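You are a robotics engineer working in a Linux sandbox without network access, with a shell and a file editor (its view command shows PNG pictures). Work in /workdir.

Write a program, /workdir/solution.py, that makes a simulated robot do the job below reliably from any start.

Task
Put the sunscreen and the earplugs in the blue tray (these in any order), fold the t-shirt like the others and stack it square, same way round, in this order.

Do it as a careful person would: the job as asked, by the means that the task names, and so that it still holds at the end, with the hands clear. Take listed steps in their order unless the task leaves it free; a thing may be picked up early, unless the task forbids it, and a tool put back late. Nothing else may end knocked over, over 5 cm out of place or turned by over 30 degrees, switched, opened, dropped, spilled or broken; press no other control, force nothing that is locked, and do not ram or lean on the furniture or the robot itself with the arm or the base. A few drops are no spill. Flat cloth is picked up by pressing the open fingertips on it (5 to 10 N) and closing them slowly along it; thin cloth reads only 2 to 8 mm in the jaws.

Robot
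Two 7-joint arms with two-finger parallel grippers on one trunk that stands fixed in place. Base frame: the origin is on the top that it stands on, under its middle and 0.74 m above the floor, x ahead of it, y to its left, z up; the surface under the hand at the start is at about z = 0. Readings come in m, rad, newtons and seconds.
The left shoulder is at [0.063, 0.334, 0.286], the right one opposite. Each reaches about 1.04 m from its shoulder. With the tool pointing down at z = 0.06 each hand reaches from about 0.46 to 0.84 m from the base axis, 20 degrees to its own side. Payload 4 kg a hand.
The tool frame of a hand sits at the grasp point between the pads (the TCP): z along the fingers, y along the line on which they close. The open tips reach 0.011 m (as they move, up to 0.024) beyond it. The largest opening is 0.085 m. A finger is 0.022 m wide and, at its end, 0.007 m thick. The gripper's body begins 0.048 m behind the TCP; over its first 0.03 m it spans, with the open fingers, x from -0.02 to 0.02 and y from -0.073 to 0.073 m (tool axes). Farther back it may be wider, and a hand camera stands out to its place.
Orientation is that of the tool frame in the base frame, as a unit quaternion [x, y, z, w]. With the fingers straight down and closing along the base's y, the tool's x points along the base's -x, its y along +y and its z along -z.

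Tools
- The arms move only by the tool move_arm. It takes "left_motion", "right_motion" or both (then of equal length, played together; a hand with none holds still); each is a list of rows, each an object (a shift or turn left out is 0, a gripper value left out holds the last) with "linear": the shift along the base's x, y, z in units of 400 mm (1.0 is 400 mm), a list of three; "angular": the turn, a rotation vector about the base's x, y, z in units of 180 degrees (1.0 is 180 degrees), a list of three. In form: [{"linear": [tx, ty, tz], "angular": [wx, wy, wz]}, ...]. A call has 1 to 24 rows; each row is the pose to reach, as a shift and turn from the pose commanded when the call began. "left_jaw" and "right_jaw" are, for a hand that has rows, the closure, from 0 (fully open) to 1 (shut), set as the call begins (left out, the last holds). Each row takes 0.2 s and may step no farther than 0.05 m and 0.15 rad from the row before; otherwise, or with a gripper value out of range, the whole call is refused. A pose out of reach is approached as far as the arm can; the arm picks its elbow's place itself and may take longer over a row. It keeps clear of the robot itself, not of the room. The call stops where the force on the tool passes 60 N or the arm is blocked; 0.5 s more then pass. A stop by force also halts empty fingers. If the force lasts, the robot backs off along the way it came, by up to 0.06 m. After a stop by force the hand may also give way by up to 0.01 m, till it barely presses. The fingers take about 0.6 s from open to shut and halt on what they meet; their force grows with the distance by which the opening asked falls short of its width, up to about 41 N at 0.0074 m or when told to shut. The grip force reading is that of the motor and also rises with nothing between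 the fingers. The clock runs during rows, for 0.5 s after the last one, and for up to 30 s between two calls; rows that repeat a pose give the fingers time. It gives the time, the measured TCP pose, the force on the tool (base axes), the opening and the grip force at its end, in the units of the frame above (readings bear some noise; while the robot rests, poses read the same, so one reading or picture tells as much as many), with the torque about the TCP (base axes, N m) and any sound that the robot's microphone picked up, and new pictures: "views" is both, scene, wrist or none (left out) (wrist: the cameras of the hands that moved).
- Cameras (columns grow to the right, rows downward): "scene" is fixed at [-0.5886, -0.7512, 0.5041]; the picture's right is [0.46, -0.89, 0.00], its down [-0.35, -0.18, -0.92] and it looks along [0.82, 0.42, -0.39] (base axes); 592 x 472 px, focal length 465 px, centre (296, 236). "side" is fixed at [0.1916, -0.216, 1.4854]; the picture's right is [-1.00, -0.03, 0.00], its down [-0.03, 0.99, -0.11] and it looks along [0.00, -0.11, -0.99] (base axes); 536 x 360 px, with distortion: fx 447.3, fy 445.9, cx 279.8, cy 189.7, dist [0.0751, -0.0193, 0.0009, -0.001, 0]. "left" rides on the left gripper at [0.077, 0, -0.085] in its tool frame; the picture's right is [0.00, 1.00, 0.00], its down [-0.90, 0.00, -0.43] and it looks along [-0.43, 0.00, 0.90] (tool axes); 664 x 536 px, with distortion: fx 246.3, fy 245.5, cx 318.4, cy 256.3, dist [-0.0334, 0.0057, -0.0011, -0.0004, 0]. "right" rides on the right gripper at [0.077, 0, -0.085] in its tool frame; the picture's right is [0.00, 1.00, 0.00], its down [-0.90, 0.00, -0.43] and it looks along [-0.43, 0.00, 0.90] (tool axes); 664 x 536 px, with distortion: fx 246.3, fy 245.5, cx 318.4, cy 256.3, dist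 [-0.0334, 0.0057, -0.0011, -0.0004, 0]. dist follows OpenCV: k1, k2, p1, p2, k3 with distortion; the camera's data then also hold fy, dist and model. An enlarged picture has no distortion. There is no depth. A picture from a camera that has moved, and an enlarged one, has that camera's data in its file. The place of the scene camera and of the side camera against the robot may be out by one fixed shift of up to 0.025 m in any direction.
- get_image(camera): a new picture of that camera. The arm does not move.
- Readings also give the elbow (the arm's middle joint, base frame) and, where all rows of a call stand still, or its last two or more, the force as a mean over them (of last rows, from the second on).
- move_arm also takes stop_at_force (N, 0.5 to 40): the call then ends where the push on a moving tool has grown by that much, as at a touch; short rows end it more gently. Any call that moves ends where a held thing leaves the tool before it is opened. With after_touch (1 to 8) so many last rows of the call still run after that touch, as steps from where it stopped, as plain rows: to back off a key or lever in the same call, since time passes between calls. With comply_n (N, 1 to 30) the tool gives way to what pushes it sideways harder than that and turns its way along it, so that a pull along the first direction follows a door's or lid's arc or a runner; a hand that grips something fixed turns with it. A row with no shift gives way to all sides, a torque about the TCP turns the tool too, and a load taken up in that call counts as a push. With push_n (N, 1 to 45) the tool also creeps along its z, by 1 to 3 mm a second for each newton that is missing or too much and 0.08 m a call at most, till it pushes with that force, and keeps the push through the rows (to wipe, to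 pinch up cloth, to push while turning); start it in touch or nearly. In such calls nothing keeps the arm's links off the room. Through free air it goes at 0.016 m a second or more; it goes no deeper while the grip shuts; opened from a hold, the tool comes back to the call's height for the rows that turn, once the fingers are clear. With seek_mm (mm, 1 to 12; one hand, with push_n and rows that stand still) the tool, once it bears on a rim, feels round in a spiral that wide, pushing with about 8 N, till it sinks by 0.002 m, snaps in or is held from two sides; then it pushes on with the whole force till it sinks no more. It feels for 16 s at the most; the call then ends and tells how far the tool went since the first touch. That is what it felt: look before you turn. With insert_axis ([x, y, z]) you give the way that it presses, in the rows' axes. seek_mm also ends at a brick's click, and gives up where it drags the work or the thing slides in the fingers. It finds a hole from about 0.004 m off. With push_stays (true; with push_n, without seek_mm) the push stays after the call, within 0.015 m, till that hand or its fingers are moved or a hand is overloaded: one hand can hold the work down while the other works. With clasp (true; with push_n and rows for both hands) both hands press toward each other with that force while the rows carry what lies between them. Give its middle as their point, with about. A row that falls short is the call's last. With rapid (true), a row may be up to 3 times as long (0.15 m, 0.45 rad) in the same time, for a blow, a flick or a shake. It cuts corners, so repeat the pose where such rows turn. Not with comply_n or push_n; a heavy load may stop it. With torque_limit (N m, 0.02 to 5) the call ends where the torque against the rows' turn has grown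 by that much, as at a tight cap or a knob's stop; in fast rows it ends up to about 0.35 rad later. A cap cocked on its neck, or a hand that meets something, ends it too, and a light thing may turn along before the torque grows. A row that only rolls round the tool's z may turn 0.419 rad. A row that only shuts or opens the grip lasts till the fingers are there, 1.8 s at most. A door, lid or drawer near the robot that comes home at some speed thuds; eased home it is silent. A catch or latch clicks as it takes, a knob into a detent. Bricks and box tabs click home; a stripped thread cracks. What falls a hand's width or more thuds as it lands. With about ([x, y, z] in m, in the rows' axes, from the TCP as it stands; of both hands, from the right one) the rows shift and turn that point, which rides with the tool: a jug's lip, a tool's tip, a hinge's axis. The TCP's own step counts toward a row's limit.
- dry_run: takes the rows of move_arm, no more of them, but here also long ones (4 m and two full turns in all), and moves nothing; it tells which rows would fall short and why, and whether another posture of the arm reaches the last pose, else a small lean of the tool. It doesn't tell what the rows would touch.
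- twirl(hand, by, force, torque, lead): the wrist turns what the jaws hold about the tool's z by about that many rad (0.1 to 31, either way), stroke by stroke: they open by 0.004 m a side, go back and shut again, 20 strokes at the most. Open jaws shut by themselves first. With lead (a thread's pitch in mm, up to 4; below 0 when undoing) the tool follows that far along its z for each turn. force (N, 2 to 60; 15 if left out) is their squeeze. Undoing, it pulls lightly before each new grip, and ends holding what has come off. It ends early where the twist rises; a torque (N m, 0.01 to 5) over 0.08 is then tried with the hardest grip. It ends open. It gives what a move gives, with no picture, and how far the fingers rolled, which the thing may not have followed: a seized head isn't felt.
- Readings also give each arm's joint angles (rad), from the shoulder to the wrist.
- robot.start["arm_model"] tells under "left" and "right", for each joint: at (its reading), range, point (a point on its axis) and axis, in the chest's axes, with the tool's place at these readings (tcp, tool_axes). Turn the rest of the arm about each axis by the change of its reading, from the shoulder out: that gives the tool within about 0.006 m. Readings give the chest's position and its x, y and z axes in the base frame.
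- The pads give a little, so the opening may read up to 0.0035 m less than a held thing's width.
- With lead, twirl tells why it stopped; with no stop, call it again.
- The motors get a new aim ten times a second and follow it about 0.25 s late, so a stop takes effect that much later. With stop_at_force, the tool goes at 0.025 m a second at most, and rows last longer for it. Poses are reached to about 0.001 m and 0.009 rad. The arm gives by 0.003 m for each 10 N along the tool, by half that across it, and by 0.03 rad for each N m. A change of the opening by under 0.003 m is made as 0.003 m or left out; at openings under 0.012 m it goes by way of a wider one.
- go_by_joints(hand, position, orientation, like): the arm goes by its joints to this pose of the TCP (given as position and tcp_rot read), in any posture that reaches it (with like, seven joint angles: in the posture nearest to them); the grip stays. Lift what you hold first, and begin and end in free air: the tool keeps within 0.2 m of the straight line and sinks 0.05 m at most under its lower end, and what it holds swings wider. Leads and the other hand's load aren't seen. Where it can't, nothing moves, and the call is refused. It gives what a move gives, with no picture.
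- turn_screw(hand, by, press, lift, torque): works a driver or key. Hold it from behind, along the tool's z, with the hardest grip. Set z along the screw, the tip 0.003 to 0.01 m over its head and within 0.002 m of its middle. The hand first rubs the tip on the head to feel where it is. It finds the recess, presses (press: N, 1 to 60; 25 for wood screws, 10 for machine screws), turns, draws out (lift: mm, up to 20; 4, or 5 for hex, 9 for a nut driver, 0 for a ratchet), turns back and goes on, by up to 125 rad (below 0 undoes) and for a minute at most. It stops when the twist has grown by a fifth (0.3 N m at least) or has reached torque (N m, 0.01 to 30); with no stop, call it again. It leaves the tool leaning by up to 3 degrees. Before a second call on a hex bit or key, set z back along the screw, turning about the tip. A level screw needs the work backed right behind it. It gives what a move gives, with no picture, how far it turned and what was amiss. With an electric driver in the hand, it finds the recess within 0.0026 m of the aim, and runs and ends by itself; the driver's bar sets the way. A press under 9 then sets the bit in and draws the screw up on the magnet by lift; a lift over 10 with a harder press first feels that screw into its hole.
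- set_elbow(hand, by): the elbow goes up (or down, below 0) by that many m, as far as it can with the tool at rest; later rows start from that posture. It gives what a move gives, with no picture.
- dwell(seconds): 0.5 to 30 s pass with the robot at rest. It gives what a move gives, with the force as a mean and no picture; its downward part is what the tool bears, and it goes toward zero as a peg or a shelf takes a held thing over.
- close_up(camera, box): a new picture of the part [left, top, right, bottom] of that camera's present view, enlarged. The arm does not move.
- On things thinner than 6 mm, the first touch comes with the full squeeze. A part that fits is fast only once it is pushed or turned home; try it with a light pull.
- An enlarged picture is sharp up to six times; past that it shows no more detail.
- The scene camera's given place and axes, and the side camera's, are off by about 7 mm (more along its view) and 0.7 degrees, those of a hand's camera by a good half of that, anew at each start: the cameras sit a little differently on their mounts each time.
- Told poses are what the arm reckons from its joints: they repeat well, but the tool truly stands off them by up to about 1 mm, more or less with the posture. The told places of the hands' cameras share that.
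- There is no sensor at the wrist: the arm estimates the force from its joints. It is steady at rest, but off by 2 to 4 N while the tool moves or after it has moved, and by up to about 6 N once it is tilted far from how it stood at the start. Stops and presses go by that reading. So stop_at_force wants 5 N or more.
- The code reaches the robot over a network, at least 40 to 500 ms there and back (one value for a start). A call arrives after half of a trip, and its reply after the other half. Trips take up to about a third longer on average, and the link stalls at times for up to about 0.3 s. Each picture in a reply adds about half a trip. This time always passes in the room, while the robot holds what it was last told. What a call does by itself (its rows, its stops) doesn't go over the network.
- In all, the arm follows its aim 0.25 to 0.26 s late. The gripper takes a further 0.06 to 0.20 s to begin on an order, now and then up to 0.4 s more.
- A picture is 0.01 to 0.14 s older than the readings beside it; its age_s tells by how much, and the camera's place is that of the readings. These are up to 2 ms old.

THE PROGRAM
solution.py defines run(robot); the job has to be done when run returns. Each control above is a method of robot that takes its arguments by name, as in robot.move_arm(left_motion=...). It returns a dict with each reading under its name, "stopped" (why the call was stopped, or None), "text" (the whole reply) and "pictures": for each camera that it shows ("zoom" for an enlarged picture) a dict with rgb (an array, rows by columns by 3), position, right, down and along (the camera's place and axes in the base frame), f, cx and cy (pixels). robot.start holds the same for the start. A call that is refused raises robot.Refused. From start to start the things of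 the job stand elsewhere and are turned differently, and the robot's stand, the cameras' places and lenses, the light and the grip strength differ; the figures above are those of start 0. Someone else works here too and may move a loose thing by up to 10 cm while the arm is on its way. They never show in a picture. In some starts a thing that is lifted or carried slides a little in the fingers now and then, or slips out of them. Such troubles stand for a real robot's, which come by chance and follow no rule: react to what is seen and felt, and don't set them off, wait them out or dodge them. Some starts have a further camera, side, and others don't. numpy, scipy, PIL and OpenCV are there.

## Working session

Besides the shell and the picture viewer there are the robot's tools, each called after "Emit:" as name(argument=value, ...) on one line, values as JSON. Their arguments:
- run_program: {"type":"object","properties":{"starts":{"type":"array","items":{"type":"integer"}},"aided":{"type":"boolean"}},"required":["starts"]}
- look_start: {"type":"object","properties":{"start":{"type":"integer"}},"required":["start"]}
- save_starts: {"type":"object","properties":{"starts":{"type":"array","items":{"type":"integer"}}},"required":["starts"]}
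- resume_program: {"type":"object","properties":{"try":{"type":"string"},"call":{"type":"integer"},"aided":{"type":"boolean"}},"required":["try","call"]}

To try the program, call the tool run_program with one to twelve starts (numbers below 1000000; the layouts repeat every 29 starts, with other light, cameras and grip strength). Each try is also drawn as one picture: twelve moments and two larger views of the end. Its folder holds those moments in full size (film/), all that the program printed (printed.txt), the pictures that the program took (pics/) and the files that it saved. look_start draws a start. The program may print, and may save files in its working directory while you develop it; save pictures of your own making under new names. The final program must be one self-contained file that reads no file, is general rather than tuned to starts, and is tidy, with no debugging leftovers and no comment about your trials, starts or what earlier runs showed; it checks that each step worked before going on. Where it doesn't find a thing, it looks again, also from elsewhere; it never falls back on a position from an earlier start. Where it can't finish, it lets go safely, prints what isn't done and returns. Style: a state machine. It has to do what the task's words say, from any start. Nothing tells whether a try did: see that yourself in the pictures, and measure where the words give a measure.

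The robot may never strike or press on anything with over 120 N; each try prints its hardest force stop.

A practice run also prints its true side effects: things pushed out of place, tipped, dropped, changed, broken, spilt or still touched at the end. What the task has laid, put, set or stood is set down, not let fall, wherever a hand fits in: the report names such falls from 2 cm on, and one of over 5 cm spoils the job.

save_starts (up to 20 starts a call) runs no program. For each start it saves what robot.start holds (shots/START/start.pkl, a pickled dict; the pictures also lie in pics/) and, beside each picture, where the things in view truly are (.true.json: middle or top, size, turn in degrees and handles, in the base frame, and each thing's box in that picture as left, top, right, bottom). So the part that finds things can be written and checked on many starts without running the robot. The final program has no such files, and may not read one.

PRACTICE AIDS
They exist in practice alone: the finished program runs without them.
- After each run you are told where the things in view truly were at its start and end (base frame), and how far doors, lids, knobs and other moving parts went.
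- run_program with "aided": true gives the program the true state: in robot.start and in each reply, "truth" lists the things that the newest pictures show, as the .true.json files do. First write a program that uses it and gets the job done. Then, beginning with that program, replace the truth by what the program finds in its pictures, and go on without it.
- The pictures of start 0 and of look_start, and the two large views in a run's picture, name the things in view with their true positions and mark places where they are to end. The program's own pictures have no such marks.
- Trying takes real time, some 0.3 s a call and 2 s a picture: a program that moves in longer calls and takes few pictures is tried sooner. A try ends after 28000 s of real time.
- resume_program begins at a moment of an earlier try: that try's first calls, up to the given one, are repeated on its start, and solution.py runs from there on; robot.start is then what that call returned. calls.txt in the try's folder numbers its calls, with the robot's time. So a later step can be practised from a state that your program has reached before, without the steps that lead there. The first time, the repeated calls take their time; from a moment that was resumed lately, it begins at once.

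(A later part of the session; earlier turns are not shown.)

Emit:
run_program(starts=[23,0,10,7,18,8,19,16,20,17,6,26], aided=true)

```text
start 23: the program ran to its end; ended at 220 s after 102 calls; force stops 0; side effects: none; picture: runs/018_start23/film.png
truly, at the start (base frame, m): sunscreen middle [0.008, 0.213, 0.056], turned 94.0 degrees; blue tray top [0.44, -0.33, 0.004], turned 90.0 degrees; earplugs middle [0.233, -0.234, 0.023], turned 128.0 degrees; orange t-shirt middle [0.434, 0.14, 0.011], its own corners (two of the hem, then the upper outer ends) [[0.662, -0.144, 0.002], [0.64, 0.333, 0.001], [0.32, 0.507, 0.009], [0.351, -0.182, 0.001]], the middle of its top edge [0.238, 0.174, 0.002], 65% lying open; blue tray middle [0.44, -0.33, 0.02], turned 90.0 degrees
truly, at the end (base frame, m): sunscreen middle [0.008, 0.213, 0.056], turned 94.0 degrees; blue tray top [0.44, -0.33, 0.004], turned 90.0 degrees; earplugs middle [0.233, -0.234, 0.023], turned 128.0 degrees; orange t-shirt middle [0.433, 0.726, 0.053], its own corners (two of the hem, then the upper outer ends) [[0.318, 0.681, 0.047], [0.307, 0.769, 0.043], [0.33, 0.722, 0.04], [0.336, 0.658, 0.061]], the middle of its top edge [0.247, 0.69, 0.041], 30% lying open; folded orange t-shirt middle [0.417, 0.712, 0.029], turned 98.0 degrees; blue tray middle [0.44, -0.33, 0.02], turned 90.0 degrees; folded orange t-shirt middle [0.421, 0.713, 0.01], turned 96.0 degrees
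variant 0 wall 06:28:51
{'items': 0, 'ns': 0.015, 'nh': 0.015, 'span': 0.15, 'stretch': 0.012, 'spread': 13, 'tag': '0.015 0.15'}
pinch right 6.3 3.5
pinch left 5.0 5.6
held [5.6, 3.5]
strip [0.695 0.266]
pushed [ 0.006 -0.006  0.   ] 2.5
pinch right 8.0 7.7
pinch left 8.9 8.3
held [8.8, 7.7]
stack (array([0.002, 0.006]), np.float64(0.0)) [0.359 0.287 0.06 ]
pushed [ 0.006 -0.001  0.   ] -4.0
Not done: the sunscreen is not in the tray; the earplugs is not in the tray.

start 0: the program ran to its end; ended at 209 s after 91 calls; force stops 0; side effects: none; picture: runs/018_start0/film.png
truly, at the start (base frame, m): sunscreen middle [0.085, -0.174, 0.056], turned 50.0 degrees; blue tray top [0.44, -0.73, 0.004], turned 90.0 degrees; earplugs middle [0.081, -0.612, 0.023], turned 139.0 degrees; orange t-shirt middle [0.414, -0.278, 0.011], its own corners (two of the hem, then the upper outer ends) [[0.64, -0.563, 0.002], [0.62, -0.086, 0.001], [0.301, 0.089, 0.009], [0.329, -0.6, 0.001]], the middle of its top edge [0.217, -0.243, 0.002], 65% lying open; blue tray middle [0.44, -0.73, 0.02], turned 90.0 degrees; folded orange t-shirt middle [0.365, 0.308, 0.029], turned 92.0 degrees
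truly, at the end (base frame, m): sunscreen middle [0.085, -0.174, 0.056], turned 50.0 degrees; blue tray top [0.44, -0.73, 0.004], turned 90.0 degrees; earplugs middle [0.081, -0.612, 0.023], turned 139.0 degrees; orange t-shirt middle [0.383, 0.303, 0.05], its own corners (two of the hem, then the upper outer ends) [[0.265, 0.238, 0.041], [0.276, 0.349, 0.049], [0.279, 0.316, 0.04], [0.275, 0.282, 0.048]], the middle of its top edge [0.201, 0.273, 0.041], 31% lying open; folded orange t-shirt middle [0.366, 0.308, 0.029], turned 92.0 degrees; folded orange t-shirt middle [0.37, 0.314, 0.01], turned 90.0 degrees
variant 2 wall 06:28:57
{'items': 0, 'ns': 0.015, 'nh': 0.015, 'span': 0.162, 'stretch': 0.012, 'spread': 11, 'tag': '0.015 0.162'}
pinch left 6.7 2.9
pinch right 5.5 4.3
held [2.9, 4.0]
strip [0.693 0.268]
pinch left 8.0 7.9
pinch right 8.4 7.9
held [8.3, 7.9]
stack (array([-0.003, -0.012]), np.float64(4.5)) [0.362 0.303 0.06 ]
Not done: the sunscreen is not in the tray; the earplugs is not in the tray.

start 10: the program ran to its end; ended at 262 s after 103 calls; force stops 0; side effects: none; picture: runs/018_start10/film.png
truly, at the start (base frame, m): sunscreen middle [0.027, 0.188, 0.056], turned 127.0 degrees; blue tray top [0.44, -0.33, 0.004], turned 90.0 degrees; earplugs middle [0.173, -0.218, 0.023], turned 42.0 degrees; orange t-shirt middle [0.396, 0.137, 0.011], its own corners (two of the hem, then the upper outer ends) [[0.625, -0.146, 0.002], [0.601, 0.331, 0.001], [0.281, 0.504, 0.009], [0.314, -0.185, 0.001]], the middle of its top edge [0.199, 0.171, 0.002], 65% lying open; blue tray middle [0.44, -0.33, 0.02], turned 90.0 degrees
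truly, at the end (base frame, m): sunscreen middle [0.027, 0.188, 0.056], turned 127.0 degrees; blue tray top [0.44, -0.33, 0.004], turned 90.0 degrees; earplugs middle [0.173, -0.218, 0.023], turned 42.0 degrees; orange t-shirt middle [0.482, 0.714, 0.052], its own corners (two of the hem, then the upper outer ends) [[0.37, 0.637, 0.043], [0.375, 0.766, 0.043], [0.373, 0.705, 0.04], [0.373, 0.673, 0.056]], the middle of its top edge [0.291, 0.69, 0.041], 31% lying open; folded orange t-shirt middle [0.471, 0.703, 0.029], turned 94.0 degrees; blue tray middle [0.44, -0.33, 0.02], turned 90.0 degrees; folded orange t-shirt middle [0.473, 0.701, 0.01], turned 92.0 degrees
variant 3 wall 06:29:36
{'items': 0, 'ns': 0.015, 'nh': 0.025, 'span': 0.162, 'stretch': 0.012, 'spread': 11, 'tag': '0.025 0.162'}
pinch right 6.6 4.3
pinch left 5.4 4.3
held [4.3, 4.3]
strip [0.693 0.25 ]
pushed [ 0.012 -0.001  0.   ] 3.0
pinch right 9.0 6.9
pinch left 9.9 7.1
held [7.1, 6.9]
stack (array([-0.006,  0.006]), np.float64(2.0)) [0.346 0.303 0.062]
pushed [-0.008 -0.001  0.   ] -2.0
Not done: the sunscreen is not in the tray; the earplugs is not in the tray.

start 7: the program ran to its end; ended at 184 s after 90 calls; force stops 0; side effects: none; picture: runs/018_start7/film.png
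truly, at the start (base frame, m): sunscreen middle [0.125, -0.085, 0.056], turned 172.0 degrees; blue tray top [0.44, -0.68, 0.004], turned 90.0 degrees; earplugs middle [0.07, -0.534, 0.023], turned 156.0 degrees; orange t-shirt middle [0.417, -0.202, 0.011], its own corners (two of the hem, then the upper outer ends) [[0.656, -0.477, 0.002], [0.614, -0.001, 0.002], [0.288, 0.16, 0.009], [0.347, -0.528, 0.001]], the middle of its top edge [0.218, -0.176, 0.002], 66% lying open; folded orange t-shirt middle [0.377, 0.365, 0.029], turned 100.0 degrees
truly, at the end (base frame, m): sunscreen middle [0.125, -0.085, 0.056], turned 172.0 degrees; blue tray top [0.44, -0.68, 0.004], turned 90.0 degrees; earplugs middle [0.07, -0.534, 0.023], turned 156.0 degrees; orange t-shirt middle [0.396, 0.361, 0.05], its own corners (two of the hem, then the upper outer ends) [[0.275, 0.246, 0.043], [0.26, 0.409, 0.043], [0.281, 0.356, 0.052], [0.29, 0.338, 0.061]], the middle of its top edge [0.22, 0.326, 0.041], 31% lying open; folded orange t-shirt middle [0.379, 0.365, 0.029], turned 100.0 degrees; folded orange t-shirt middle [0.382, 0.372, 0.01], turned 97.0 degrees
variant 3 wall 06:29:11
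{'items': 0, 'ns': 0.015, 'nh': 0.025, 'span': 0.162, 'stretch': 0.012, 'spread': 11, 'tag': '0.025 0.162'}
pinch left 6.0 5.2
pinch right 6.1 3.6
held [3.2, 3.2]
strip [0.698 0.256]
pinch left 8.8 7.6
pinch right 9.1 8.0
held [7.6, 7.6]
stack (array([-0.   , -0.006]), np.float64(0.0)) [0.355 0.323 0.056]
Not done: the sunscreen is not in the tray; the earplugs is not in the tray.

start 18: the program ran to its end; ended at 235 s after 104 calls; force stops 0; side effects: none; picture: runs/018_start18/film.png
truly, at the start (base frame, m): sunscreen middle [0.153, 0.155, 0.056], turned 80.0 degrees; blue tray top [0.44, -0.33, 0.004], turned 90.0 degrees; earplugs middle [0.081, 0.061, 0.023], turned -14.0 degrees; orange t-shirt middle [0.404, 0.13, 0.011], its own corners (two of the hem, then the upper outer ends) [[0.638, -0.149, 0.002], [0.606, 0.328, 0.001], [0.282, 0.495, 0.009], [0.328, -0.194, 0.001]], the middle of its top edge [0.207, 0.16, 0.002], 65% lying open; blue tray middle [0.44, -0.33, 0.02], turned 90.0 degrees
truly, at the end (base frame, m): sunscreen middle [0.153, 0.155, 0.056], turned 80.0 degrees; blue tray top [0.44, -0.33, 0.004], turned 90.0 degrees; earplugs middle [0.081, 0.061, 0.023], turned -14.0 degrees; orange t-shirt middle [0.416, 0.71, 0.052], its own corners (two of the hem, then the upper outer ends) [[0.29, 0.64, 0.045], [0.3, 0.768, 0.043], [0.312, 0.711, 0.052], [0.304, 0.69, 0.067]], the middle of its top edge [0.236, 0.744, 0.041], 30% lying open; folded orange t-shirt middle [0.395, 0.71, 0.029], turned 82.0 degrees; folded orange t-shirt middle [0.399, 0.71, 0.01], turned 81.0 degrees; blue tray middle [0.44, -0.33, 0.02], turned 90.0 degrees
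variant 2 wall 06:29:29
{'items': 0, 'ns': 0.015, 'nh': 0.015, 'span': 0.162, 'stretch': 0.012, 'spread': 11, 'tag': '0.015 0.162'}
pinch right 7.1 5.6
pinch left 5.0 4.4
held [3.2, 3.2]
strip [0.694 0.262]
pushed [ 0.    -0.006  0.   ] 1.5
pinch right 11.6 7.2
pinch left 9.2 7.6
held [7.6, 6.4]
stack (array([0.002, 0.01 ]), np.float64(-1.0)) [0.352 0.3   0.064]
pushed [-0.003 -0.004  0.   ] 1.0
Not done: the sunscreen is not in the tray; the earplugs is not in the tray.

start 8: the program ran to its end; ended at 198 s after 92 calls; force stops 0; side effects: none; picture: runs/018_start8/film.png
truly, at the start (base frame, m): sunscreen middle [0.04, -0.235, 0.056], turned -150.0 degrees; blue tray top [0.39, -0.68, 0.004], turned 90.0 degrees; earplugs middle [0.057, -0.75, 0.023], turned -5.0 degrees; orange t-shirt middle [0.367, -0.202, 0.011], its own corners (two of the hem, then the upper outer ends) [[0.606, -0.476, 0.002], [0.564, 0.0, 0.002], [0.237, 0.16, 0.009], [0.297, -0.528, 0.001]], the middle of its top edge [0.168, -0.176, 0.002], 66% lying open; blue tray middle [0.39, -0.68, 0.02], turned 90.0 degrees
truly, at the end (base frame, m): sunscreen middle [0.04, -0.235, 0.056], turned -150.0 degrees; blue tray top [0.39, -0.68, 0.004], turned 90.0 degrees; earplugs middle [0.057, -0.75, 0.023], turned -5.0 degrees; orange t-shirt middle [0.408, 0.38, 0.051], its own corners (two of the hem, then the upper outer ends) [[0.271, 0.284, 0.043], [0.287, 0.441, 0.044], [0.303, 0.396, 0.049], [0.295, 0.385, 0.056]], the middle of its top edge [0.227, 0.367, 0.041], 30% lying open; folded orange t-shirt middle [0.394, 0.384, 0.029], turned 87.0 degrees; folded orange t-shirt middle [0.399, 0.389, 0.01], turned 84.0 degrees
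variant 1 wall 06:28:56
{'items': 0, 'ns': 0.015, 'nh': 0.025, 'span': 0.15, 'stretch': 0.012, 'spread': 13, 'tag': '0.025 0.15'}
pinch left 6.0 5.5
pinch right 6.6 4.8
held [3.6, 3.6]
strip [0.693 0.254]
pinch left 8.0 6.7
pinch right 10.9 6.7
held [6.5, 6.7]
stack (array([-0.003, -0.008]), np.float64(5.5)) [0.358 0.306 0.062]
Not done: the sunscreen is not in the tray; the earplugs is not in the tray.

start 19: the program ran to its end; ended at 290 s after 117 calls; force stops 0; side effects: none; picture: runs/018_start19/film.png
truly, at the start (base frame, m): sunscreen middle [0.114, 0.041, 0.056], turned 114.0 degrees; blue tray top [0.44, -0.43, 0.004], turned 90.0 degrees; earplugs middle [-0.006, -0.23, 0.023], turned -112.0 degrees; orange t-shirt middle [0.413, 0.034, 0.011], its own corners (two of the hem, then the upper outer ends) [[0.65, -0.242, 0.002], [0.612, 0.234, 0.001], [0.286, 0.397, 0.009], [0.34, -0.291, 0.001]], the middle of its top edge [0.215, 0.062, 0.002], 65% lying open; blue tray middle [0.44, -0.43, 0.02], turned 90.0 degrees
truly, at the end (base frame, m): sunscreen middle [0.114, 0.041, 0.056], turned 114.0 degrees; blue tray top [0.44, -0.43, 0.004], turned 90.0 degrees; earplugs middle [-0.006, -0.23, 0.023], turned -112.0 degrees; orange t-shirt middle [0.453, 0.605, 0.052], its own corners (two of the hem, then the upper outer ends) [[0.315, 0.528, 0.044], [0.328, 0.658, 0.043], [0.346, 0.593, 0.042], [0.336, 0.589, 0.05]], the middle of its top edge [0.272, 0.61, 0.041], 30% lying open; folded orange t-shirt middle [0.43, 0.6, 0.029], turned 88.0 degrees; folded orange t-shirt middle [0.433, 0.6, 0.01], turned 87.0 degrees; blue tray middle [0.44, -0.43, 0.02], turned 90.0 degrees
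variant 5 wall 06:29:47
{'items': 0, 'ns': 0.015, 'nh': 0.025, 'span': 0.175, 'stretch': 0.012, 'spread': 9, 'tag': '0.025 0.175'}
pinch right 7.3 4.2
pinch left 5.0 6.5
held [3.4, 3.4]
strip [0.694 0.246]
pushed [ 0.006 -0.002  0.   ] 3.0
pinch right 8.0 7.6
pinch left 8.6 8.0
held [7.2, 6.5]
stack (array([0.006, 0.01 ]), np.float64(1.0)) [0.354 0.303 0.064]
pushed [-0.004  0.     0.   ] 1.5
Not done: the sunscreen is not in the tray; the earplugs is not in the tray.

start 16: the program ran to its end; ended at 186 s after 90 calls; force stops 0; side effects: none; picture: runs/018_start16/film.png
truly, at the start (base frame, m): sunscreen middle [0.126, -0.22, 0.056], turned -130.0 degrees; blue tray top [0.44, -0.73, 0.004], turned 90.0 degrees; earplugs middle [0.128, -0.658, 0.023], turned 103.0 degrees; orange t-shirt middle [0.412, -0.274, 0.011], its own corners (two of the hem, then the upper outer ends) [[0.642, -0.556, 0.002], [0.615, -0.079, 0.002], [0.293, 0.092, 0.009], [0.332, -0.597, 0.001]], the middle of its top edge [0.214, -0.242, 0.002], 65% lying open; padlock middle [0.08, -0.47, 0.008], turned -93.0 degrees; folded orange t-shirt middle [0.357, 0.296, 0.029], turned 93.0 degrees
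truly, at the end (base frame, m): sunscreen middle [0.126, -0.22, 0.056], turned -130.0 degrees; blue tray top [0.44, -0.73, 0.004], turned 90.0 degrees; earplugs middle [0.128, -0.658, 0.023], turned 103.0 degrees; orange t-shirt middle [0.373, 0.291, 0.053], its own corners (two of the hem, then the upper outer ends) [[0.265, 0.218, 0.043], [0.27, 0.322, 0.049], [0.276, 0.299, 0.048], [0.261, 0.281, 0.061]], the middle of its top edge [0.193, 0.263, 0.041], 29% lying open; folded orange t-shirt middle [0.359, 0.296, 0.029], turned 93.0 degrees; folded orange t-shirt middle [0.363, 0.302, 0.01], turned 90.0 degrees
variant 0 wall 06:28:39
{'items': 0, 'ns': 0.015, 'nh': 0.015, 'span': 0.15, 'stretch': 0.012, 'spread': 13, 'tag': '0.015 0.15'}
pinch left 6.3 4.1
pinch right 5.5 3.5
held [4.3, 3.5]
strip [0.687 0.268]
pinch left 8.8 7.5
pinch right 8.0 6.4
held [8.1, 6.7]
stack (array([-0.003, -0.008]), np.float64(4.0)) [0.35  0.292 0.064]
Not done: the sunscreen is not in the tray; the earplugs is not in the tray.

start 20: the program ran to its end; ended at 239 s after 102 calls; force stops 0; side effects: none; picture: runs/018_start20/film.png
truly, at the start (base frame, m): sunscreen middle [0.04, 0.106, 0.056], turned 115.0 degrees; blue tray top [0.44, -0.33, 0.004], turned 90.0 degrees; earplugs middle [0.01, -0.218, 0.023], turned -114.0 degrees; orange t-shirt middle [0.415, 0.121, 0.011], its own corners (two of the hem, then the upper outer ends) [[0.664, -0.144, 0.002], [0.604, 0.329, 0.001], [0.272, 0.478, 0.009], [0.357, -0.207, 0.001]], the middle of its top edge [0.216, 0.139, 0.002], 66% lying open; blue tray middle [0.44, -0.33, 0.02], turned 90.0 degrees
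truly, at the end (base frame, m): sunscreen middle [0.04, 0.106, 0.056], turned 115.0 degrees; blue tray top [0.44, -0.33, 0.004], turned 90.0 degrees; earplugs middle [0.01, -0.218, 0.023], turned -114.0 degrees; orange t-shirt middle [0.392, 0.749, 0.053], its own corners (two of the hem, then the upper outer ends) [[0.298, 0.694, 0.044], [0.256, 0.819, 0.043], [0.287, 0.716, 0.043], [0.294, 0.776, 0.05]], the middle of its top edge [0.205, 0.755, 0.041], 29% lying open; folded orange t-shirt middle [0.375, 0.729, 0.029], turned 90.0 degrees; blue tray middle [0.44, -0.33, 0.02], turned 90.0 degrees
variant 1 wall 06:28:54
{'items': 0, 'ns': 0.015, 'nh': 0.025, 'span': 0.15, 'stretch': 0.012, 'spread': 13, 'tag': '0.025 0.15'}
pinch right 6.0 4.9
pinch left 5.6 4.2
held [4.2, 3.0]
strip [0.691 0.246]
pushed [0.008 0.003 0.   ] 4.0
pinch right 8.0 8.0
pinch left 8.5 6.5
held [6.8, 7.2]
stack (array([0.   , 0.024]), np.float64(-0.5)) [0.352 0.282 0.062]
pushed [-0.     0.002  0.   ] 1.5
Not done: the sunscreen is not in the tray; the earplugs is not in the tray.

start 17: the program ran to its end; ended at 183 s after 90 calls; force stops 0; side effects: none; picture: runs/018_start17/film.png
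truly, at the start (base frame, m): sunscreen middle [0.064, -0.125, 0.056], turned -117.0 degrees; blue tray top [0.44, -0.73, 0.004], turned 90.0 degrees; earplugs middle [0.107, -0.612, 0.023], turned -123.0 degrees; orange t-shirt middle [0.407, -0.26, 0.011], its own corners (two of the hem, then the upper outer ends) [[0.634, -0.545, 0.002], [0.614, -0.068, 0.001], [0.294, 0.107, 0.009], [0.323, -0.582, 0.001]], the middle of its top edge [0.211, -0.226, 0.002], 65% lying open; padlock middle [0.08, -0.47, 0.008], turned -93.0 degrees; folded orange t-shirt middle [0.449, 0.322, 0.029], turned 87.0 degrees
truly, at the end (base frame, m): sunscreen middle [0.064, -0.125, 0.056], turned -117.0 degrees; blue tray top [0.44, -0.73, 0.004], turned 90.0 degrees; earplugs middle [0.107, -0.612, 0.023], turned -123.0 degrees; orange t-shirt middle [0.469, 0.323, 0.05], its own corners (two of the hem, then the upper outer ends) [[0.335, 0.264, 0.046], [0.361, 0.379, 0.048], [0.374, 0.336, 0.045], [0.357, 0.342, 0.049]], the middle of its top edge [0.285, 0.323, 0.041], 31% lying open; folded orange t-shirt middle [0.45, 0.322, 0.029], turned 87.0 degrees; folded orange t-shirt middle [0.455, 0.327, 0.01], turned 85.0 degrees
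variant 4 wall 06:29:35
{'items': 0, 'ns': 0.015, 'nh': 0.015, 'span': 0.175, 'stretch': 0.012, 'spread': 9, 'tag': '0.015 0.175'}
pinch left 7.6 3.7
pinch right 5.4 4.4
held [3.7, 4.4]
strip [0.687 0.268]
pinch left 8.0 8.5
pinch right 8.5 6.4
held [7.6, 6.4]
stack (array([-0.   ,  0.004]), np.float64(2.0)) [0.361 0.312 0.056]
Not done: the sunscreen is not in the tray; the earplugs is not in the tray.

start 6: the program ran to its end; ended at 257 s after 103 calls; force stops 0; side effects: none; picture: runs/018_start6/film.png
truly, at the start (base frame, m): sunscreen middle [0.088, 0.222, 0.056], turned -18.0 degrees; blue tray top [0.44, -0.43, 0.004], turned 90.0 degrees; earplugs middle [0.112, -0.066, 0.023], turned 114.0 degrees; orange t-shirt middle [0.441, 0.028, 0.011], its own corners (two of the hem, then the upper outer ends) [[0.672, -0.252, 0.002], [0.643, 0.225, 0.001], [0.321, 0.394, 0.009], [0.362, -0.295, 0.001]], the middle of its top edge [0.243, 0.06, 0.002], 65% lying open; blue tray middle [0.44, -0.43, 0.02], turned 90.0 degrees
truly, at the end (base frame, m): sunscreen middle [0.088, 0.222, 0.056], turned -18.0 degrees; blue tray top [0.44, -0.43, 0.004], turned 90.0 degrees; earplugs middle [0.112, -0.066, 0.023], turned 114.0 degrees; orange t-shirt middle [0.397, 0.617, 0.052], its own corners (two of the hem, then the upper outer ends) [[0.265, 0.555, 0.043], [0.271, 0.696, 0.051], [0.303, 0.607, 0.05], [0.302, 0.622, 0.064]], the middle of its top edge [0.217, 0.611, 0.041], 30% lying open; folded orange t-shirt middle [0.379, 0.612, 0.029], turned 91.0 degrees; folded orange t-shirt middle [0.384, 0.616, 0.01], turned 89.0 degrees; blue tray middle [0.44, -0.43, 0.02], turned 90.0 degrees
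variant 4 wall 06:29:39
{'items': 0, 'ns': 0.015, 'nh': 0.015, 'span': 0.175, 'stretch': 0.012, 'spread': 9, 'tag': '0.015 0.175'}
pinch right 6.0 3.6
pinch left 6.1 6.3
held [6.0, 3.3]
strip [0.697 0.264]
pushed [ 0.    -0.008  0.   ] 1.0
pinch right 9.1 7.5
pinch left 9.7 6.9
held [7.5, 7.5]
stack (array([0.002, 0.002]), np.float64(-1.5)) [0.348 0.302 0.064]
pushed [ 0.012 -0.006  0.   ] -3.0
Not done: the sunscreen is not in the tray; the earplugs is not in the tray.

start 26: the program ran to its end; ended at 210 s after 90 calls; force stops 0; side effects: none; picture: runs/018_start26/film.png
truly, at the start (base frame, m): sunscreen middle [0.118, -0.224, 0.056], turned -114.0 degrees; blue tray top [0.44, -0.68, 0.004], turned 90.0 degrees; earplugs middle [0.074, -0.638, 0.023], turned -88.0 degrees; orange t-shirt middle [0.417, -0.229, 0.011], its own corners (two of the hem, then the upper outer ends) [[0.654, -0.505, 0.002], [0.616, -0.029, 0.001], [0.29, 0.134, 0.009], [0.344, -0.554, 0.001]], the middle of its top edge [0.219, -0.201, 0.002], 66% lying open; blue tray middle [0.44, -0.68, 0.02], turned 90.0 degrees; padlock middle [0.08, -0.42, 0.008], turned -93.0 degrees
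truly, at the end (base frame, m): sunscreen middle [0.118, -0.224, 0.056], turned -114.0 degrees; blue tray top [0.44, -0.68, 0.004], turned 90.0 degrees; earplugs middle [0.074, -0.638, 0.023], turned -88.0 degrees; orange t-shirt middle [0.379, 0.381, 0.052], its own corners (two of the hem, then the upper outer ends) [[0.237, 0.344, 0.043], [0.279, 0.483, 0.041], [0.274, 0.417, 0.04], [0.274, 0.361, 0.06]], the middle of its top edge [0.201, 0.417, 0.041], 31% lying open; folded orange t-shirt middle [0.362, 0.383, 0.029], turned 76.0 degrees; folded orange t-shirt middle [0.367, 0.387, 0.01], turned 74.0 degrees
variant 5 wall 06:29:38
{'items': 0, 'ns': 0.015, 'nh': 0.025, 'span': 0.175, 'stretch': 0.012, 'spread': 9, 'tag': '0.025 0.175'}
pinch left 6.0 5.1
pinch right 5.1 3.6
held [3.2, 3.6]
strip [0.696 0.255]
pinch left 8.0 6.8
pinch right 8.6 8.4
held [6.5, 8.7]
stack (array([0.002, 0.   ]), np.float64(0.5)) [0.357 0.318 0.062]
Not done: the sunscreen is not in the tray; the earplugs is not in the tray.
```

```bash
cd /workdir/dev && ls && cat src/d_job.py
```

```text
__pycache__
build.py
cam.py
dbg.py
lib0.py
lock_A18_0
lock_A18_1
lock_A18_2
lock_A18_3
lock_A18_4
lock_A18_5
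lock_B18_0
lock_B18_1
lock_B18_2
lock_B18_3
lock_B18_4
lock_B18_5
m.py
m_left_a.png
m_left_b.png
m_right_a.png
m_right_b.png
m_scene_a.png
m_scene_b.png
m_side_a.png
m_side_b.png
mk2.py
mm.py
mock.py
mont.py
mounts.pkl
o.png
o1.png
o2.png
sp.py
src
st.py
stats.py
t1.py
tb.py
tc.py
tcal.py
tg.py
tit.py
top.py
ts.py
tsee.py
v.py
var.py
vt.py
vv.py


# ---------------------------------------------------------------- the job

# Places to look from, for the left hand and the right one: x, y, z, yaw.
TOUR = [((0.45, 0.62, 0.42, 180), (0.45, -0.58, 0.42, 180)),
        ((0.45, 0.22, 0.42, 180), (0.45, -0.18, 0.42, 180)),
        ((0.27, 0.15, 0.32, 125), (0.27, -0.15, 0.32, 235)),
        ((0.36, 0.40, 0.38, 230), (0.27, -0.58, 0.34, 150))]
SECOND_TOUR = [((0.30, 0.68, 0.36, 215), (0.25, -0.80, 0.36, 130)),
               ((0.55, 0.45, 0.38, 180), (0.55, -0.62, 0.38, 180)),
               ((0.55, 0.10, 0.38, 160), (0.45, -0.35, 0.30, 180)),
               ((0.25, 0.04, 0.30, 165), (0.33, -0.45, 0.30, 205))]
PARKED = {'left': (vec(0.40, 0.66, 0.35), down(200)), 'right': (vec(0.25, -0.78, 0.35), down(130))}
LOOK = 0.42
TRAY_SPOTS = {'sunscreen': (-0.055, -0.02), 'earplugs': (0.055, 0.0)}

FOLD_FROM_HEM_CORNER, FOLD_FROM_MIDDLE, FOLD_LINE = 0.097, 0.143, 0.636
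# Laying the hanging shirt in a zigzag: how far the hands are short of where they let go, and their height.
ZIGZAG_OUT = ((0.055, 0.53), (0.055, 0.53), (0.055, 0.51), (0.175, 0.40), (0.30, 0.315))
ZIGZAG_BACK = ((0.215, 0.25), (0.095, 0.13), (0.0, 0.033))
BOTH_HANDS_REACH = 0.51
V = dict(ns=0.02, nh=0.005, low=0.0, nop=0.06, span=0.155, stretch=0.012, cut=0.378, op=0.06, force=8, spread=12, start=0.025, hem=0.027, sh=0.026, sop=0.052, sforce=6, syaw=10, bx=0.32, items=1)  #D


class Job:
    """A state machine: each state is a method that returns the next one."""

    def __init__(self, robot):
        self.rig = Rig(robot)
        self.tries = Counter()
        self.holding = set()
        self.items = dict.fromkeys(TRAY_SPOTS)
        self.mounts = self.tray = self.cloth = self.pile = self.pile_home = self.pattern = self.strip = None
        self.shirt_step = self.fold_sides
        self.flaws = ['the t-shirt is not folded and stacked']

    def count(self, step, most):
        self.tries[step] += 1
        if self.tries[step] > most:
            raise Hopeless('%s did not work in %d tries' % (step, most))

    # ------------------------------------------------------------ looking

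    def settle(self, stage):
        """Bring the hands to a stage with the elbows up and the wrists unwound."""
        waiting = list(stage)
        for hand in waiting * 2:
            if hand in waiting and self.rig.swing(hand, stage[hand]):
                waiting.remove(hand)
        for hand in waiting:
            self.rig.go({hand: stage[hand]})

    def view(self, hand):
        return View(hand, self.rig.picture(hand), self.mounts[hand] if self.mounts else np.zeros(6))

    def look(self, settle=False, **places):
        """Pictures from straight above these places."""
        stage = {hand: reach(hand, level(place, LOOK) - X * 0.03, 180) for hand, place in places.items()}
        if settle:
            self.settle(stage)
        self.rig.go(stage, opening=dict.fromkeys(stage, FULL_OPENING))
        return [self.view(hand) for hand in stage]

    def tour(self, stops):
        stages = [{hand: reach(hand, vec(*s[:3]), s[3]) for hand, s in zip(HANDS, pair)} for pair in stops]
        self.settle(stages[0])
        views = []
        for stage in stages:
            self.rig.go(stage, opening=dict.fromkeys(HANDS, FULL_OPENING))
            views += [self.view(hand) for hand in HANDS]
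        return views

    def unstowed(self):
        return [name for name, item in self.items.items()
                if item is None or self.tray is None or self.tray.room(item.centre) < item.kind.radius - 0.005]

    def survey(self):
        """Find everything on the table and choose the next step."""
        views = []
        for stops in (TOUR, SECOND_TOUR):
            views += self.tour(stops)
            self.mounts = self.mounts or calibrate(views)
            self.tray, self.pile = find_tray(views), self.pile or find_pile(views)
            sunscreen = find_item(SUNSCREEN, views)
            self.items = {'sunscreen': sunscreen, 'earplugs': find_item(EARPLUGS, views, sunscreen)}
            missing = [name for name, thing in dict(self.items, tray=self.tray, pile=self.pile).items() if thing is None]
            if V.pop('second', 0): continue  #D
            if not missing:
                self.cloth = loose_cloth(views, self.pile)[::20]
                note(self.tray, self.pile, self.items)  #D
                variants(self, V)  #D
                if not V['items']: return self.shirt_step  #D
                return self.stow if self.unstowed() else self.shirt_step
        raise Trouble('not found: ' + ', '.join(missing))

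    # ------------------------------------------------------------ the things for the tray

    def hover_to_stow(self, item):
        """Bring a hand over the item; gives the hand, its approach, its carry and its way into the tray."""
        rig, wish = self.rig, self.tray.point(*TRAY_SPOTS[item.kind.name])
        others = [other.capsule() for other in self.items.values() if other is not item]
        for hand in ('right', 'left'):
            self.settle({OTHER[hand]: PARKED[OTHER[hand]]})
            obstacles = TRUNK + COLUMNS + others + rig.links(OTHER[hand])
            for _, grip, joints in grasps(hand, item, obstacles + self.tray.rim())[:10]:
                spots = places(hand, item, grip[-1], self.tray, wish, obstacles)
                descent = [{hand: pose} for pose in grip[1:]]
                if not (spots and rig.swing(hand, grip[0], joints) and rig.can_reach(*descent)):
                    continue
                for _, turn, place, _ in spots[:30:3]:
                    for carry in carries(hand, item, grip[-1], place[-1], turn, obstacles, self.tray, self.cloth)[:2]:
                        if rig.can_reach(*descent, *carry, {hand: place[-1]}, {hand: place[1]}):
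                            return hand, grip, carry, place
        raise Trouble('no way to bring the %s to the tray' % item.kind.name)

    def still_there(self, hand, item):
        views = [self.view(hand)]
        found = refined(rated(replace(item), views), views)
        note('still', round(found.score, 2), found.centre - item.centre)  #D
        return found.score > 0.4 and norm(found.centre - item.centre) < 0.012

    def stow(self):
        rig, name = self.rig, self.unstowed()[0]
        self.count('stowing the ' + name, 6)
        item = self.items[name]
        hand, (hover, short, grip), carry, (above, beside, place) = self.hover_to_stow(item)
        arrived = (rig.move({hand: short}) and self.still_there(hand, item)
                   and rig.move({hand: ((short[0] + grip[0]) / 2, grip[1])}, stop_at_force=10) and self.still_there(hand, item)
                   and rig.move({hand: grip}, stop_at_force=10) and self.still_there(hand, item))
        if arrived:
            rig.stay([hand], opening={hand: 0.0})
        if not arrived or abs(rig.opening(hand) - 2 * item.kind.radius) > 0.012:
            print('missed', name, arrived, rig.opening(hand))  #D
            rig.stay([hand], opening={hand: FULL_OPENING})
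            rig.move({hand: short}, {hand: hover}, step=0.03)
            return self.survey
        self.holding = {hand}
        rig.go(*carry, step=0.04)
        rig.go({hand: (place[0] + Z * 0.025, place[1])}, step=0.025)
        self.set_down(hand, place[0][2] - 0.008)
        rig.move({hand: beside}, {hand: above}, step=0.03)
        return self.survey

    def set_down(self, hand, lowest):
        """Lower what the hand holds till it rests, and loosen the fingers."""
        rig = self.rig
        point, rot = rig.aim[hand]
        for force in (6, 10):
            rig.move({hand: (level(point, lowest), rot)}, stop_at_force=force)
            if rig.pose(hand)[0][2] < lowest + 0.016:
                break
        rig.stay([hand], opening={hand: rig.opening(hand) + 0.018})
        self.holding.discard(hand)

    # ------------------------------------------------------------ folding

    def pinch(self, hand, point, hold, opening, force):
        """Press the open fingertips on the cloth at the point and close them, till they have a good hold."""
        rig = self.rig
        for more in (0, 1, 2):
            rig.go({hand: reach(hand, point + Z * 0.1, *hold)}, opening={hand: opening + 0.006 * more})
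            rig.go({hand: reach(hand, point + Z * 0.031, *hold)})
            push = force + 1.5 * more + float(np.clip(rig.push(hand), 0, 5))
            for _ in range(4):
                height = rig.pose(hand)[0][2]
                rig.stay([hand], 4, push_n=push)
                if height - rig.pose(hand)[0][2] < 0.0008:
                    break
            self.holding.add(hand)
            rig.stay([hand], push_n=push, opening={hand: 0.0})
            print('pinch', hand, round(push, 1), round(rig.opening(hand) * 1000, 1))  #D
            if rig.opening(hand) > 0.0028:
                return
            rig.stay([hand], opening={hand: opening})
        raise Trouble('the fingers caught no cloth')

    def carry_cloth(self, *stages, **options):
        self.rig.go(*stages, shortfalls=10, **options)
        if min(self.rig.opening(hand) for hand in self.holding) < 0.001:
            raise Trouble('the cloth slipped out of the fingers')

    def let_go(self):
        print('held', [round(self.rig.opening(hand) * 1000, 1) for hand in HANDS])  #D
        self.rig.stay(HANDS, opening=dict.fromkeys(HANDS, 0.053))
        self.holding.clear()
        self.rig.go(self.rig.shifted(HANDS, Z * 0.1), step=0.04, shortfalls=3)

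    def spread_shirt(self):
        middle, views = self.cloth[:, 1].mean() if len(self.cloth) else 0.0, []
        for x, left, right in ((0.33, 0.2, -0.12), (0.53, 0.15, -0.2), (0.42, 0.28, -0.05), (0.42, 0.05, -0.28)):
            views += self.look(not views, left=vec(x, middle + left), right=vec(x, middle + right))
            shirt = find_shirt(views, self.pile) if len(views) > 2 else None
            if shirt:
                return shirt
        raise Hopeless('the t-shirt does not lie spread out')

    def fold_sides(self):
        """Lift the shirt by its right fold line and lay it in a zigzag, so that both sides end up under it."""
        self.count('folding the sides', 3)
        rig, shirt = self.rig, self.spread_shirt()
        hem = shirt.inside_edge(shirt.corner + (FOLD_FROM_HEM_CORNER + V['nh'] / 2 + 0.003) * shirt.across, shirt.hemward, V['hem'])
        shoulder = shirt.inside_edge(shirt.collar - (FOLD_FROM_MIDDLE - V['ns'] / 2 - 0.004) * shirt.across, -shirt.hemward, V['sh'])
        note('hem', hem, 'shoulder', shoulder)  #D
        way = 1 if hem[1] > -0.28 else -1
        hem_hand, shoulder_hand = HANDS[::way]
        yaw = azimuth(shirt.hemward) + 180
        holds = {hem_hand: level_pinch(hem_hand, hem, yaw, 0.6),
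                 shoulder_hand: level_pinch(shoulder_hand, shoulder, yaw + V['syaw'], 0.6)}
        note(holds)  #D

        self.settle({hem_hand: PARKED[hem_hand]})
        rig.go({shoulder_hand: reach(shoulder_hand, shoulder + Z * 0.2, *holds[shoulder_hand])})
        self.pinch(shoulder_hand, shoulder, holds[shoulder_hand], V['sop'], V['sforce'])
        if way < 0:
            shoulder = shoulder + vec(0.02, 0.06, 0)
            holds[shoulder_hand] = holds[shoulder_hand][0], 20 * heading(-130)
            self.carry_cloth({shoulder_hand: reach(shoulder_hand, shoulder + Z * 0.07, *holds[shoulder_hand])}, step=0.03)
        rig.go({hem_hand: reach(hem_hand, hem + Z * 0.24, *holds[hem_hand])})
        self.pinch(hem_hand, hem, holds[hem_hand], 0.052, 5)

        if way > 0:
            release = vec(0.605, self.tray.centre[1] + self.tray.width / 2 + 0.365, 0)
        else:
            release = vec(V['bx'], min(p[1] for p, _, _ in self.pile.rim()) - 0.375, 0)
        direction = azimuth(hem - shoulder)

        def line(middle, length, turned, lean=0.0):
            turn = (90 * way - direction) * turned
            ends = {hem_hand: 1, shoulder_hand: -1}
            return {hand: reach(hand, middle + ends[hand] * heading(direction + turn) * length / 2,
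                                holds[hand][0] + turn, holds[hand][1] * (1 - turned) + lean * X) for hand in HANDS}

        def zigzag(points):
            narrow = {hem_hand: V['nh'], shoulder_hand: V['ns']}
            return [{hand: line(release + vec(-way * short, 0, z) + vec(way, 0, -1) * narrow[hand] * min((z - 0.033) / 0.28, 1),
                                FOLD_LINE, 1, np.interp(z, (0.315, 0.51), (0, 25)))[hand] for hand in HANDS}
                    for short, z in points]

        start, gap, hang = (hem + shoulder) / 2, norm(hem - shoulder), release - X * way * ZIGZAG_OUT[0][0]
        self.carry_cloth(line(start + Z * 0.12, gap + 0.03, 0), line((start + hang) / 2 + Z * 0.35, gap + 0.08, 0.3),
                         line(0.2 * start + 0.8 * hang + Z * 0.52, 0.56, 0.62, 15), line(hang + Z * 0.54, 0.62, 1, 25))
        self.carry_cloth(*zigzag(ZIGZAG_OUT), step=0.03)
        self.carry_cloth(*zigzag(ZIGZAG_BACK), step=0.025)
        self.let_go()
        self.strip = Strip(release - way * vec(0.135, 0.35, 0), way * Y, 0.69, 0.27)
        self.shirt_step = self.check_strip
        return self.check_strip

    def measure_strip(self, settle):
        middle, views = self.strip.collar + self.strip.hemward * 0.35, []
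        for shift in (0 * X, -0.08 * X, 0.05 * X):
            views += self.look(settle, left=middle + shift + Y * 0.2, right=middle + shift - Y * 0.2)
            strip = find_strip(views, self.pile, self.strip.hemward)
            if strip:
                return strip
        raise Hopeless('the t-shirt does not lie in a strip')

    def check_strip(self):
        self.strip = self.measure_strip(False)
        print('strip', np.round([self.strip.length, self.strip.width], 3))  #D
        if not (0.62 < self.strip.length < 0.76 and 0.22 < self.strip.width < 0.34):
            raise Hopeless('the sides of the t-shirt are not folded in')
        self.shirt_step = self.fetch_pile
        return self.fetch_pile

    # ------------------------------------------------------------ stacking

    def over_pile(self, expected):
        """The height of the cloth there, and a picture from straight above it."""
        views = [view for across in (-0.1, 0.1, 0.0) for view in self.look(left=expected.point(0, across))]
        return cloth_level(views, GRID[::3, ::3][expected.room(GRID[::3, ::3]) > 0.02]), views[-1]

    def locate_pile(self, expected):
        for shift in (0.0, 0.1, -0.1):
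            guess = replace(expected, centre=expected.point(0, shift))
            found = track(self.look(left=guess.centre)[0], self.pattern, guess)
            if found:
                return found
        raise Trouble('the pile is not where it should be')

    def push_pile(self, goal):
        """Slide the pile to the goal with the left hand's two open fingers against its side."""
        rig, pile = self.rig, self.pile
        shift, turn = level(goal.centre - pile.centre), wrap(goal.yaw - pile.yaw)
        side = -np.sign(shift[1])
        along, across = about_z(-pile.yaw - turn / 2).apply(shift)[:2]
        contact = side * pile.width / 2 * np.clip(along / across, -0.6, 0.6)

        def stage(k, back, z):
            moved = replace(pile, centre=pile.centre + shift * k, yaw=pile.yaw + turn * k)
            at = moved.point(contact, side * (pile.width / 2 + 0.0065 + back), z)
            return {'left': reach('left', at, moved.yaw + 180 + 90 * side, -side * 22 * heading(moved.yaw + 90))}

        rig.go(stage(0, 0.06, 0.25), stage(0, 0.04, 0.06), opening={'left': FULL_OPENING})
        rig.go(stage(0, 0.03, 0.0215), stop_at_force=15)
        rig.go(*[stage(k, 0, 0.0215) for k in (0, 0.5, 1)], step=0.012)
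        rig.go(stage(1, 0.035, 0.025), stage(1, 0.07, 0.2))
        self.pile = self.locate_pile(replace(pile, centre=goal.centre, yaw=goal.yaw))
        print('pushed', np.round(self.pile.centre - goal.centre, 3), round(self.pile.yaw - goal.yaw, 1))  #D

    def fetch_pile(self):
        """Measure the pile, and slide it nearer if the right hand can't reach it."""
        self.count('reaching the pile', 4)
        if self.pile_home is None:
            top, view = self.over_pile(self.pile)
            self.pile = self.pile_home = folded_at([view], self.pile, top) or self.pile
            self.pattern = pattern_on(view, self.pile, 0.012)
            note('pile', self.pile)  #D
        else:
            self.pile = self.locate_pile(self.pile)
        if self.pile.centre[1] < BOTH_HANDS_REACH + 0.025:
            return self.stack
        goal = vec(np.clip(self.pile.centre[0], 0.40, 0.43), BOTH_HANDS_REACH, 0)
        self.push_pile(replace(self.pile, centre=goal, yaw=0.0))
        return self.stack if self.pile.centre[1] < BOTH_HANDS_REACH + 0.025 else self.fetch_pile

    def stack(self):
        """Lift the strip by its middle, so that it hangs double, and lay it on the pile collar first."""
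        self.count('stacking', 3)
        rig, pile, strip = self.rig, self.pile, self.measure_strip(True)
        if norm(strip.collar - self.strip.collar) < 0.02 and strip.hemward @ self.strip.hemward > 0.998:
            strip = self.strip
        middle, span = strip.collar + strip.hemward * V['cut'], V['span']
        far, near = HANDS[::-1] if strip.hemward[1] > 0 else HANDS
        outward = SIDE[far] * np.cross(Z, strip.hemward)
        yaw, turn = azimuth(outward) + 180, wrap(pile.yaw - azimuth(strip.hemward))
        far_hold = level_pinch(far, middle + outward * span / 2, yaw, 2.0)
        note('middle', middle, yaw, far_hold, turn)  #D

        def line(centre, turned, gap=span + V['stretch']):
            stage = {}
            for hand, side, first_yaw in ((far, 1, far_hold[0]), (near, -1, yaw)):
                way = side * about_z(turn * turned).apply(outward)
                point, now = centre + way * gap / 2 - Z * side * turned * -V['low'] / 2, first_yaw + (yaw + turn - first_yaw) * turned
                stage[hand] = reach(hand, point, max(now, azimuth(point - SHOULDER[hand]) + 25), -V['spread'] * way)
            return stage

        self.settle({near: PARKED[near]})
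        rig.go({far: reach(far, middle + outward * span / 2 + Z * 0.2, *far_hold)})
        self.pinch(far, middle + outward * span / 2, far_hold, V['op'], V['force'])
        self.carry_cloth({far: line(middle + Z * 0.04, 0, span)[far]}, turn=0.1)
        rig.go({near: line(middle + Z * 0.24, 0, span + 0.16)[near]})
        self.pinch(near, middle - outward * span / 2, (yaw, V['spread'] * outward), V['nop'], V['force'])

        end = pile.point(pile.length / 2 - 0.015, 0, pile.top)
        ahead = heading(pile.yaw)
        start = end - ahead * (0.35 + V['start'])
        high = pile.top + 0.425
        self.carry_cloth(line(middle + Z * 0.15, 0), line(middle + Z * high, 0), step=0.04)
        self.carry_cloth(*[line(level(middle + (start - middle) * k, high), turned)
                           for k, turned in ((0.3, 0.4), (0.65, 0.8), (1, 1))], step=0.03, turn=0.1)
        self.carry_cloth(line(start + Z * 0.40, 1), line(start + Z * 0.385, 1),
                         *[line(end - ahead * short + Z * z, 1) for short, z in ((0.19, 0.2), (0.06, 0.08), (0, 0.04))], step=0.03)
        self.let_go()
        self.shirt_step = self.check_stack
        rig.move({**rig.shifted(['left'], vec(-0.05, 0.1, 0.1)), **rig.shifted(['right'], vec(-0.08, -0.15, 0.1))})
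        self.settle({'right': reach('right', vec(0.45, -0.35, LOOK), 180), 'left': reach('left', level(pile.centre, LOOK), 180)})
        return self.check_stack

    def check_stack(self):
        pile = self.pile
        top, view = self.over_pile(pile)
        shirt, outline = track(view, self.pattern, replace(pile, top=top)), folded_at([view], pile, top)
        keep(self, view, top); side_view(self, reach('right', pile.point(0, -0.38, 0.15), 90 + pile.yaw, 65 * heading(90 + pile.yaw)), reach('right', vec(0.45, -0.35, LOOK), 180))  #D
        print('stack', shirt and (np.round(pile.local(shirt.centre), 3), round(shirt.yaw - pile.yaw, 1)), np.round([outline.length, outline.width, top], 3))  #D
        self.flaws = []
        self.pile = replace(pile, top=top)
        self.pattern = pattern_on(view, self.pile, 0.012)
        self.shirt_step = self.return_pile
        return self.return_pile

    def return_pile(self):
        self.count('putting the pile back', 4)
        if norm(self.pile.centre - self.pile_home.centre) > 0.033:
            self.push_pile(self.pile_home)
            return self.return_pile
        self.shirt_step = None
        if self.tries['putting the pile back'] > 1: keep(self, None, 0.06)  #D
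        return None if not V['items'] else self.survey  #D
        return self.survey

    # ------------------------------------------------------------ when something goes wrong

    def free_hands(self):
        """Set down whatever is held and raise the hands."""
        rig = self.rig
        rig.take(rig.reply, HANDS)
        for hand in sorted(self.holding):
            if rig.opening(hand) > 0.001:
                self.set_down(hand, 0.03 if rig.opening(hand) > 0.02 else 0.06)
        self.holding.clear()
        rig.stay(HANDS, opening={hand: max(rig.opening(hand), 0.05) for hand in HANDS})
        for hand in HANDS:
            point, rot = rig.aim[hand]
            back = point - 0.06 * rot.apply(Z)
            if point[2] < HOVER:
                rig.move({hand: (back, rot)}, {hand: (level(back, max(back[2], HOVER)), rot)}, step=0.03)

    def recover(self, why):
        print('Trouble: %s.' % why)
        note('TROUBLE', why)  #D
        self.tries['recovering'] += 1
        try:
            self.free_hands()
        except self.rig.robot.Refused as refusal:
            print('Trouble: %s.' % refusal)
        return None if isinstance(why, Hopeless) or self.tries['recovering'] > 6 else self.survey

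    def report(self):
        left = ['the %s is not in the tray' % name for name in self.unstowed()] + self.flaws
        if self.pile_home and norm(self.pile.centre - self.pile_home.centre) > 0.05:
            left.append('the pile is not back in its place')
        print('Not done: %s.' % '; '.join(left) if left else 'Done.')


def run(robot):
    job = Job(robot)
    state = job.survey
    while state:
        note('STATE', state.__name__)  #D
        try:
            state = state()
        except (Trouble, robot.Refused) as why:
            state = job.recover(why)
    job.report()
```

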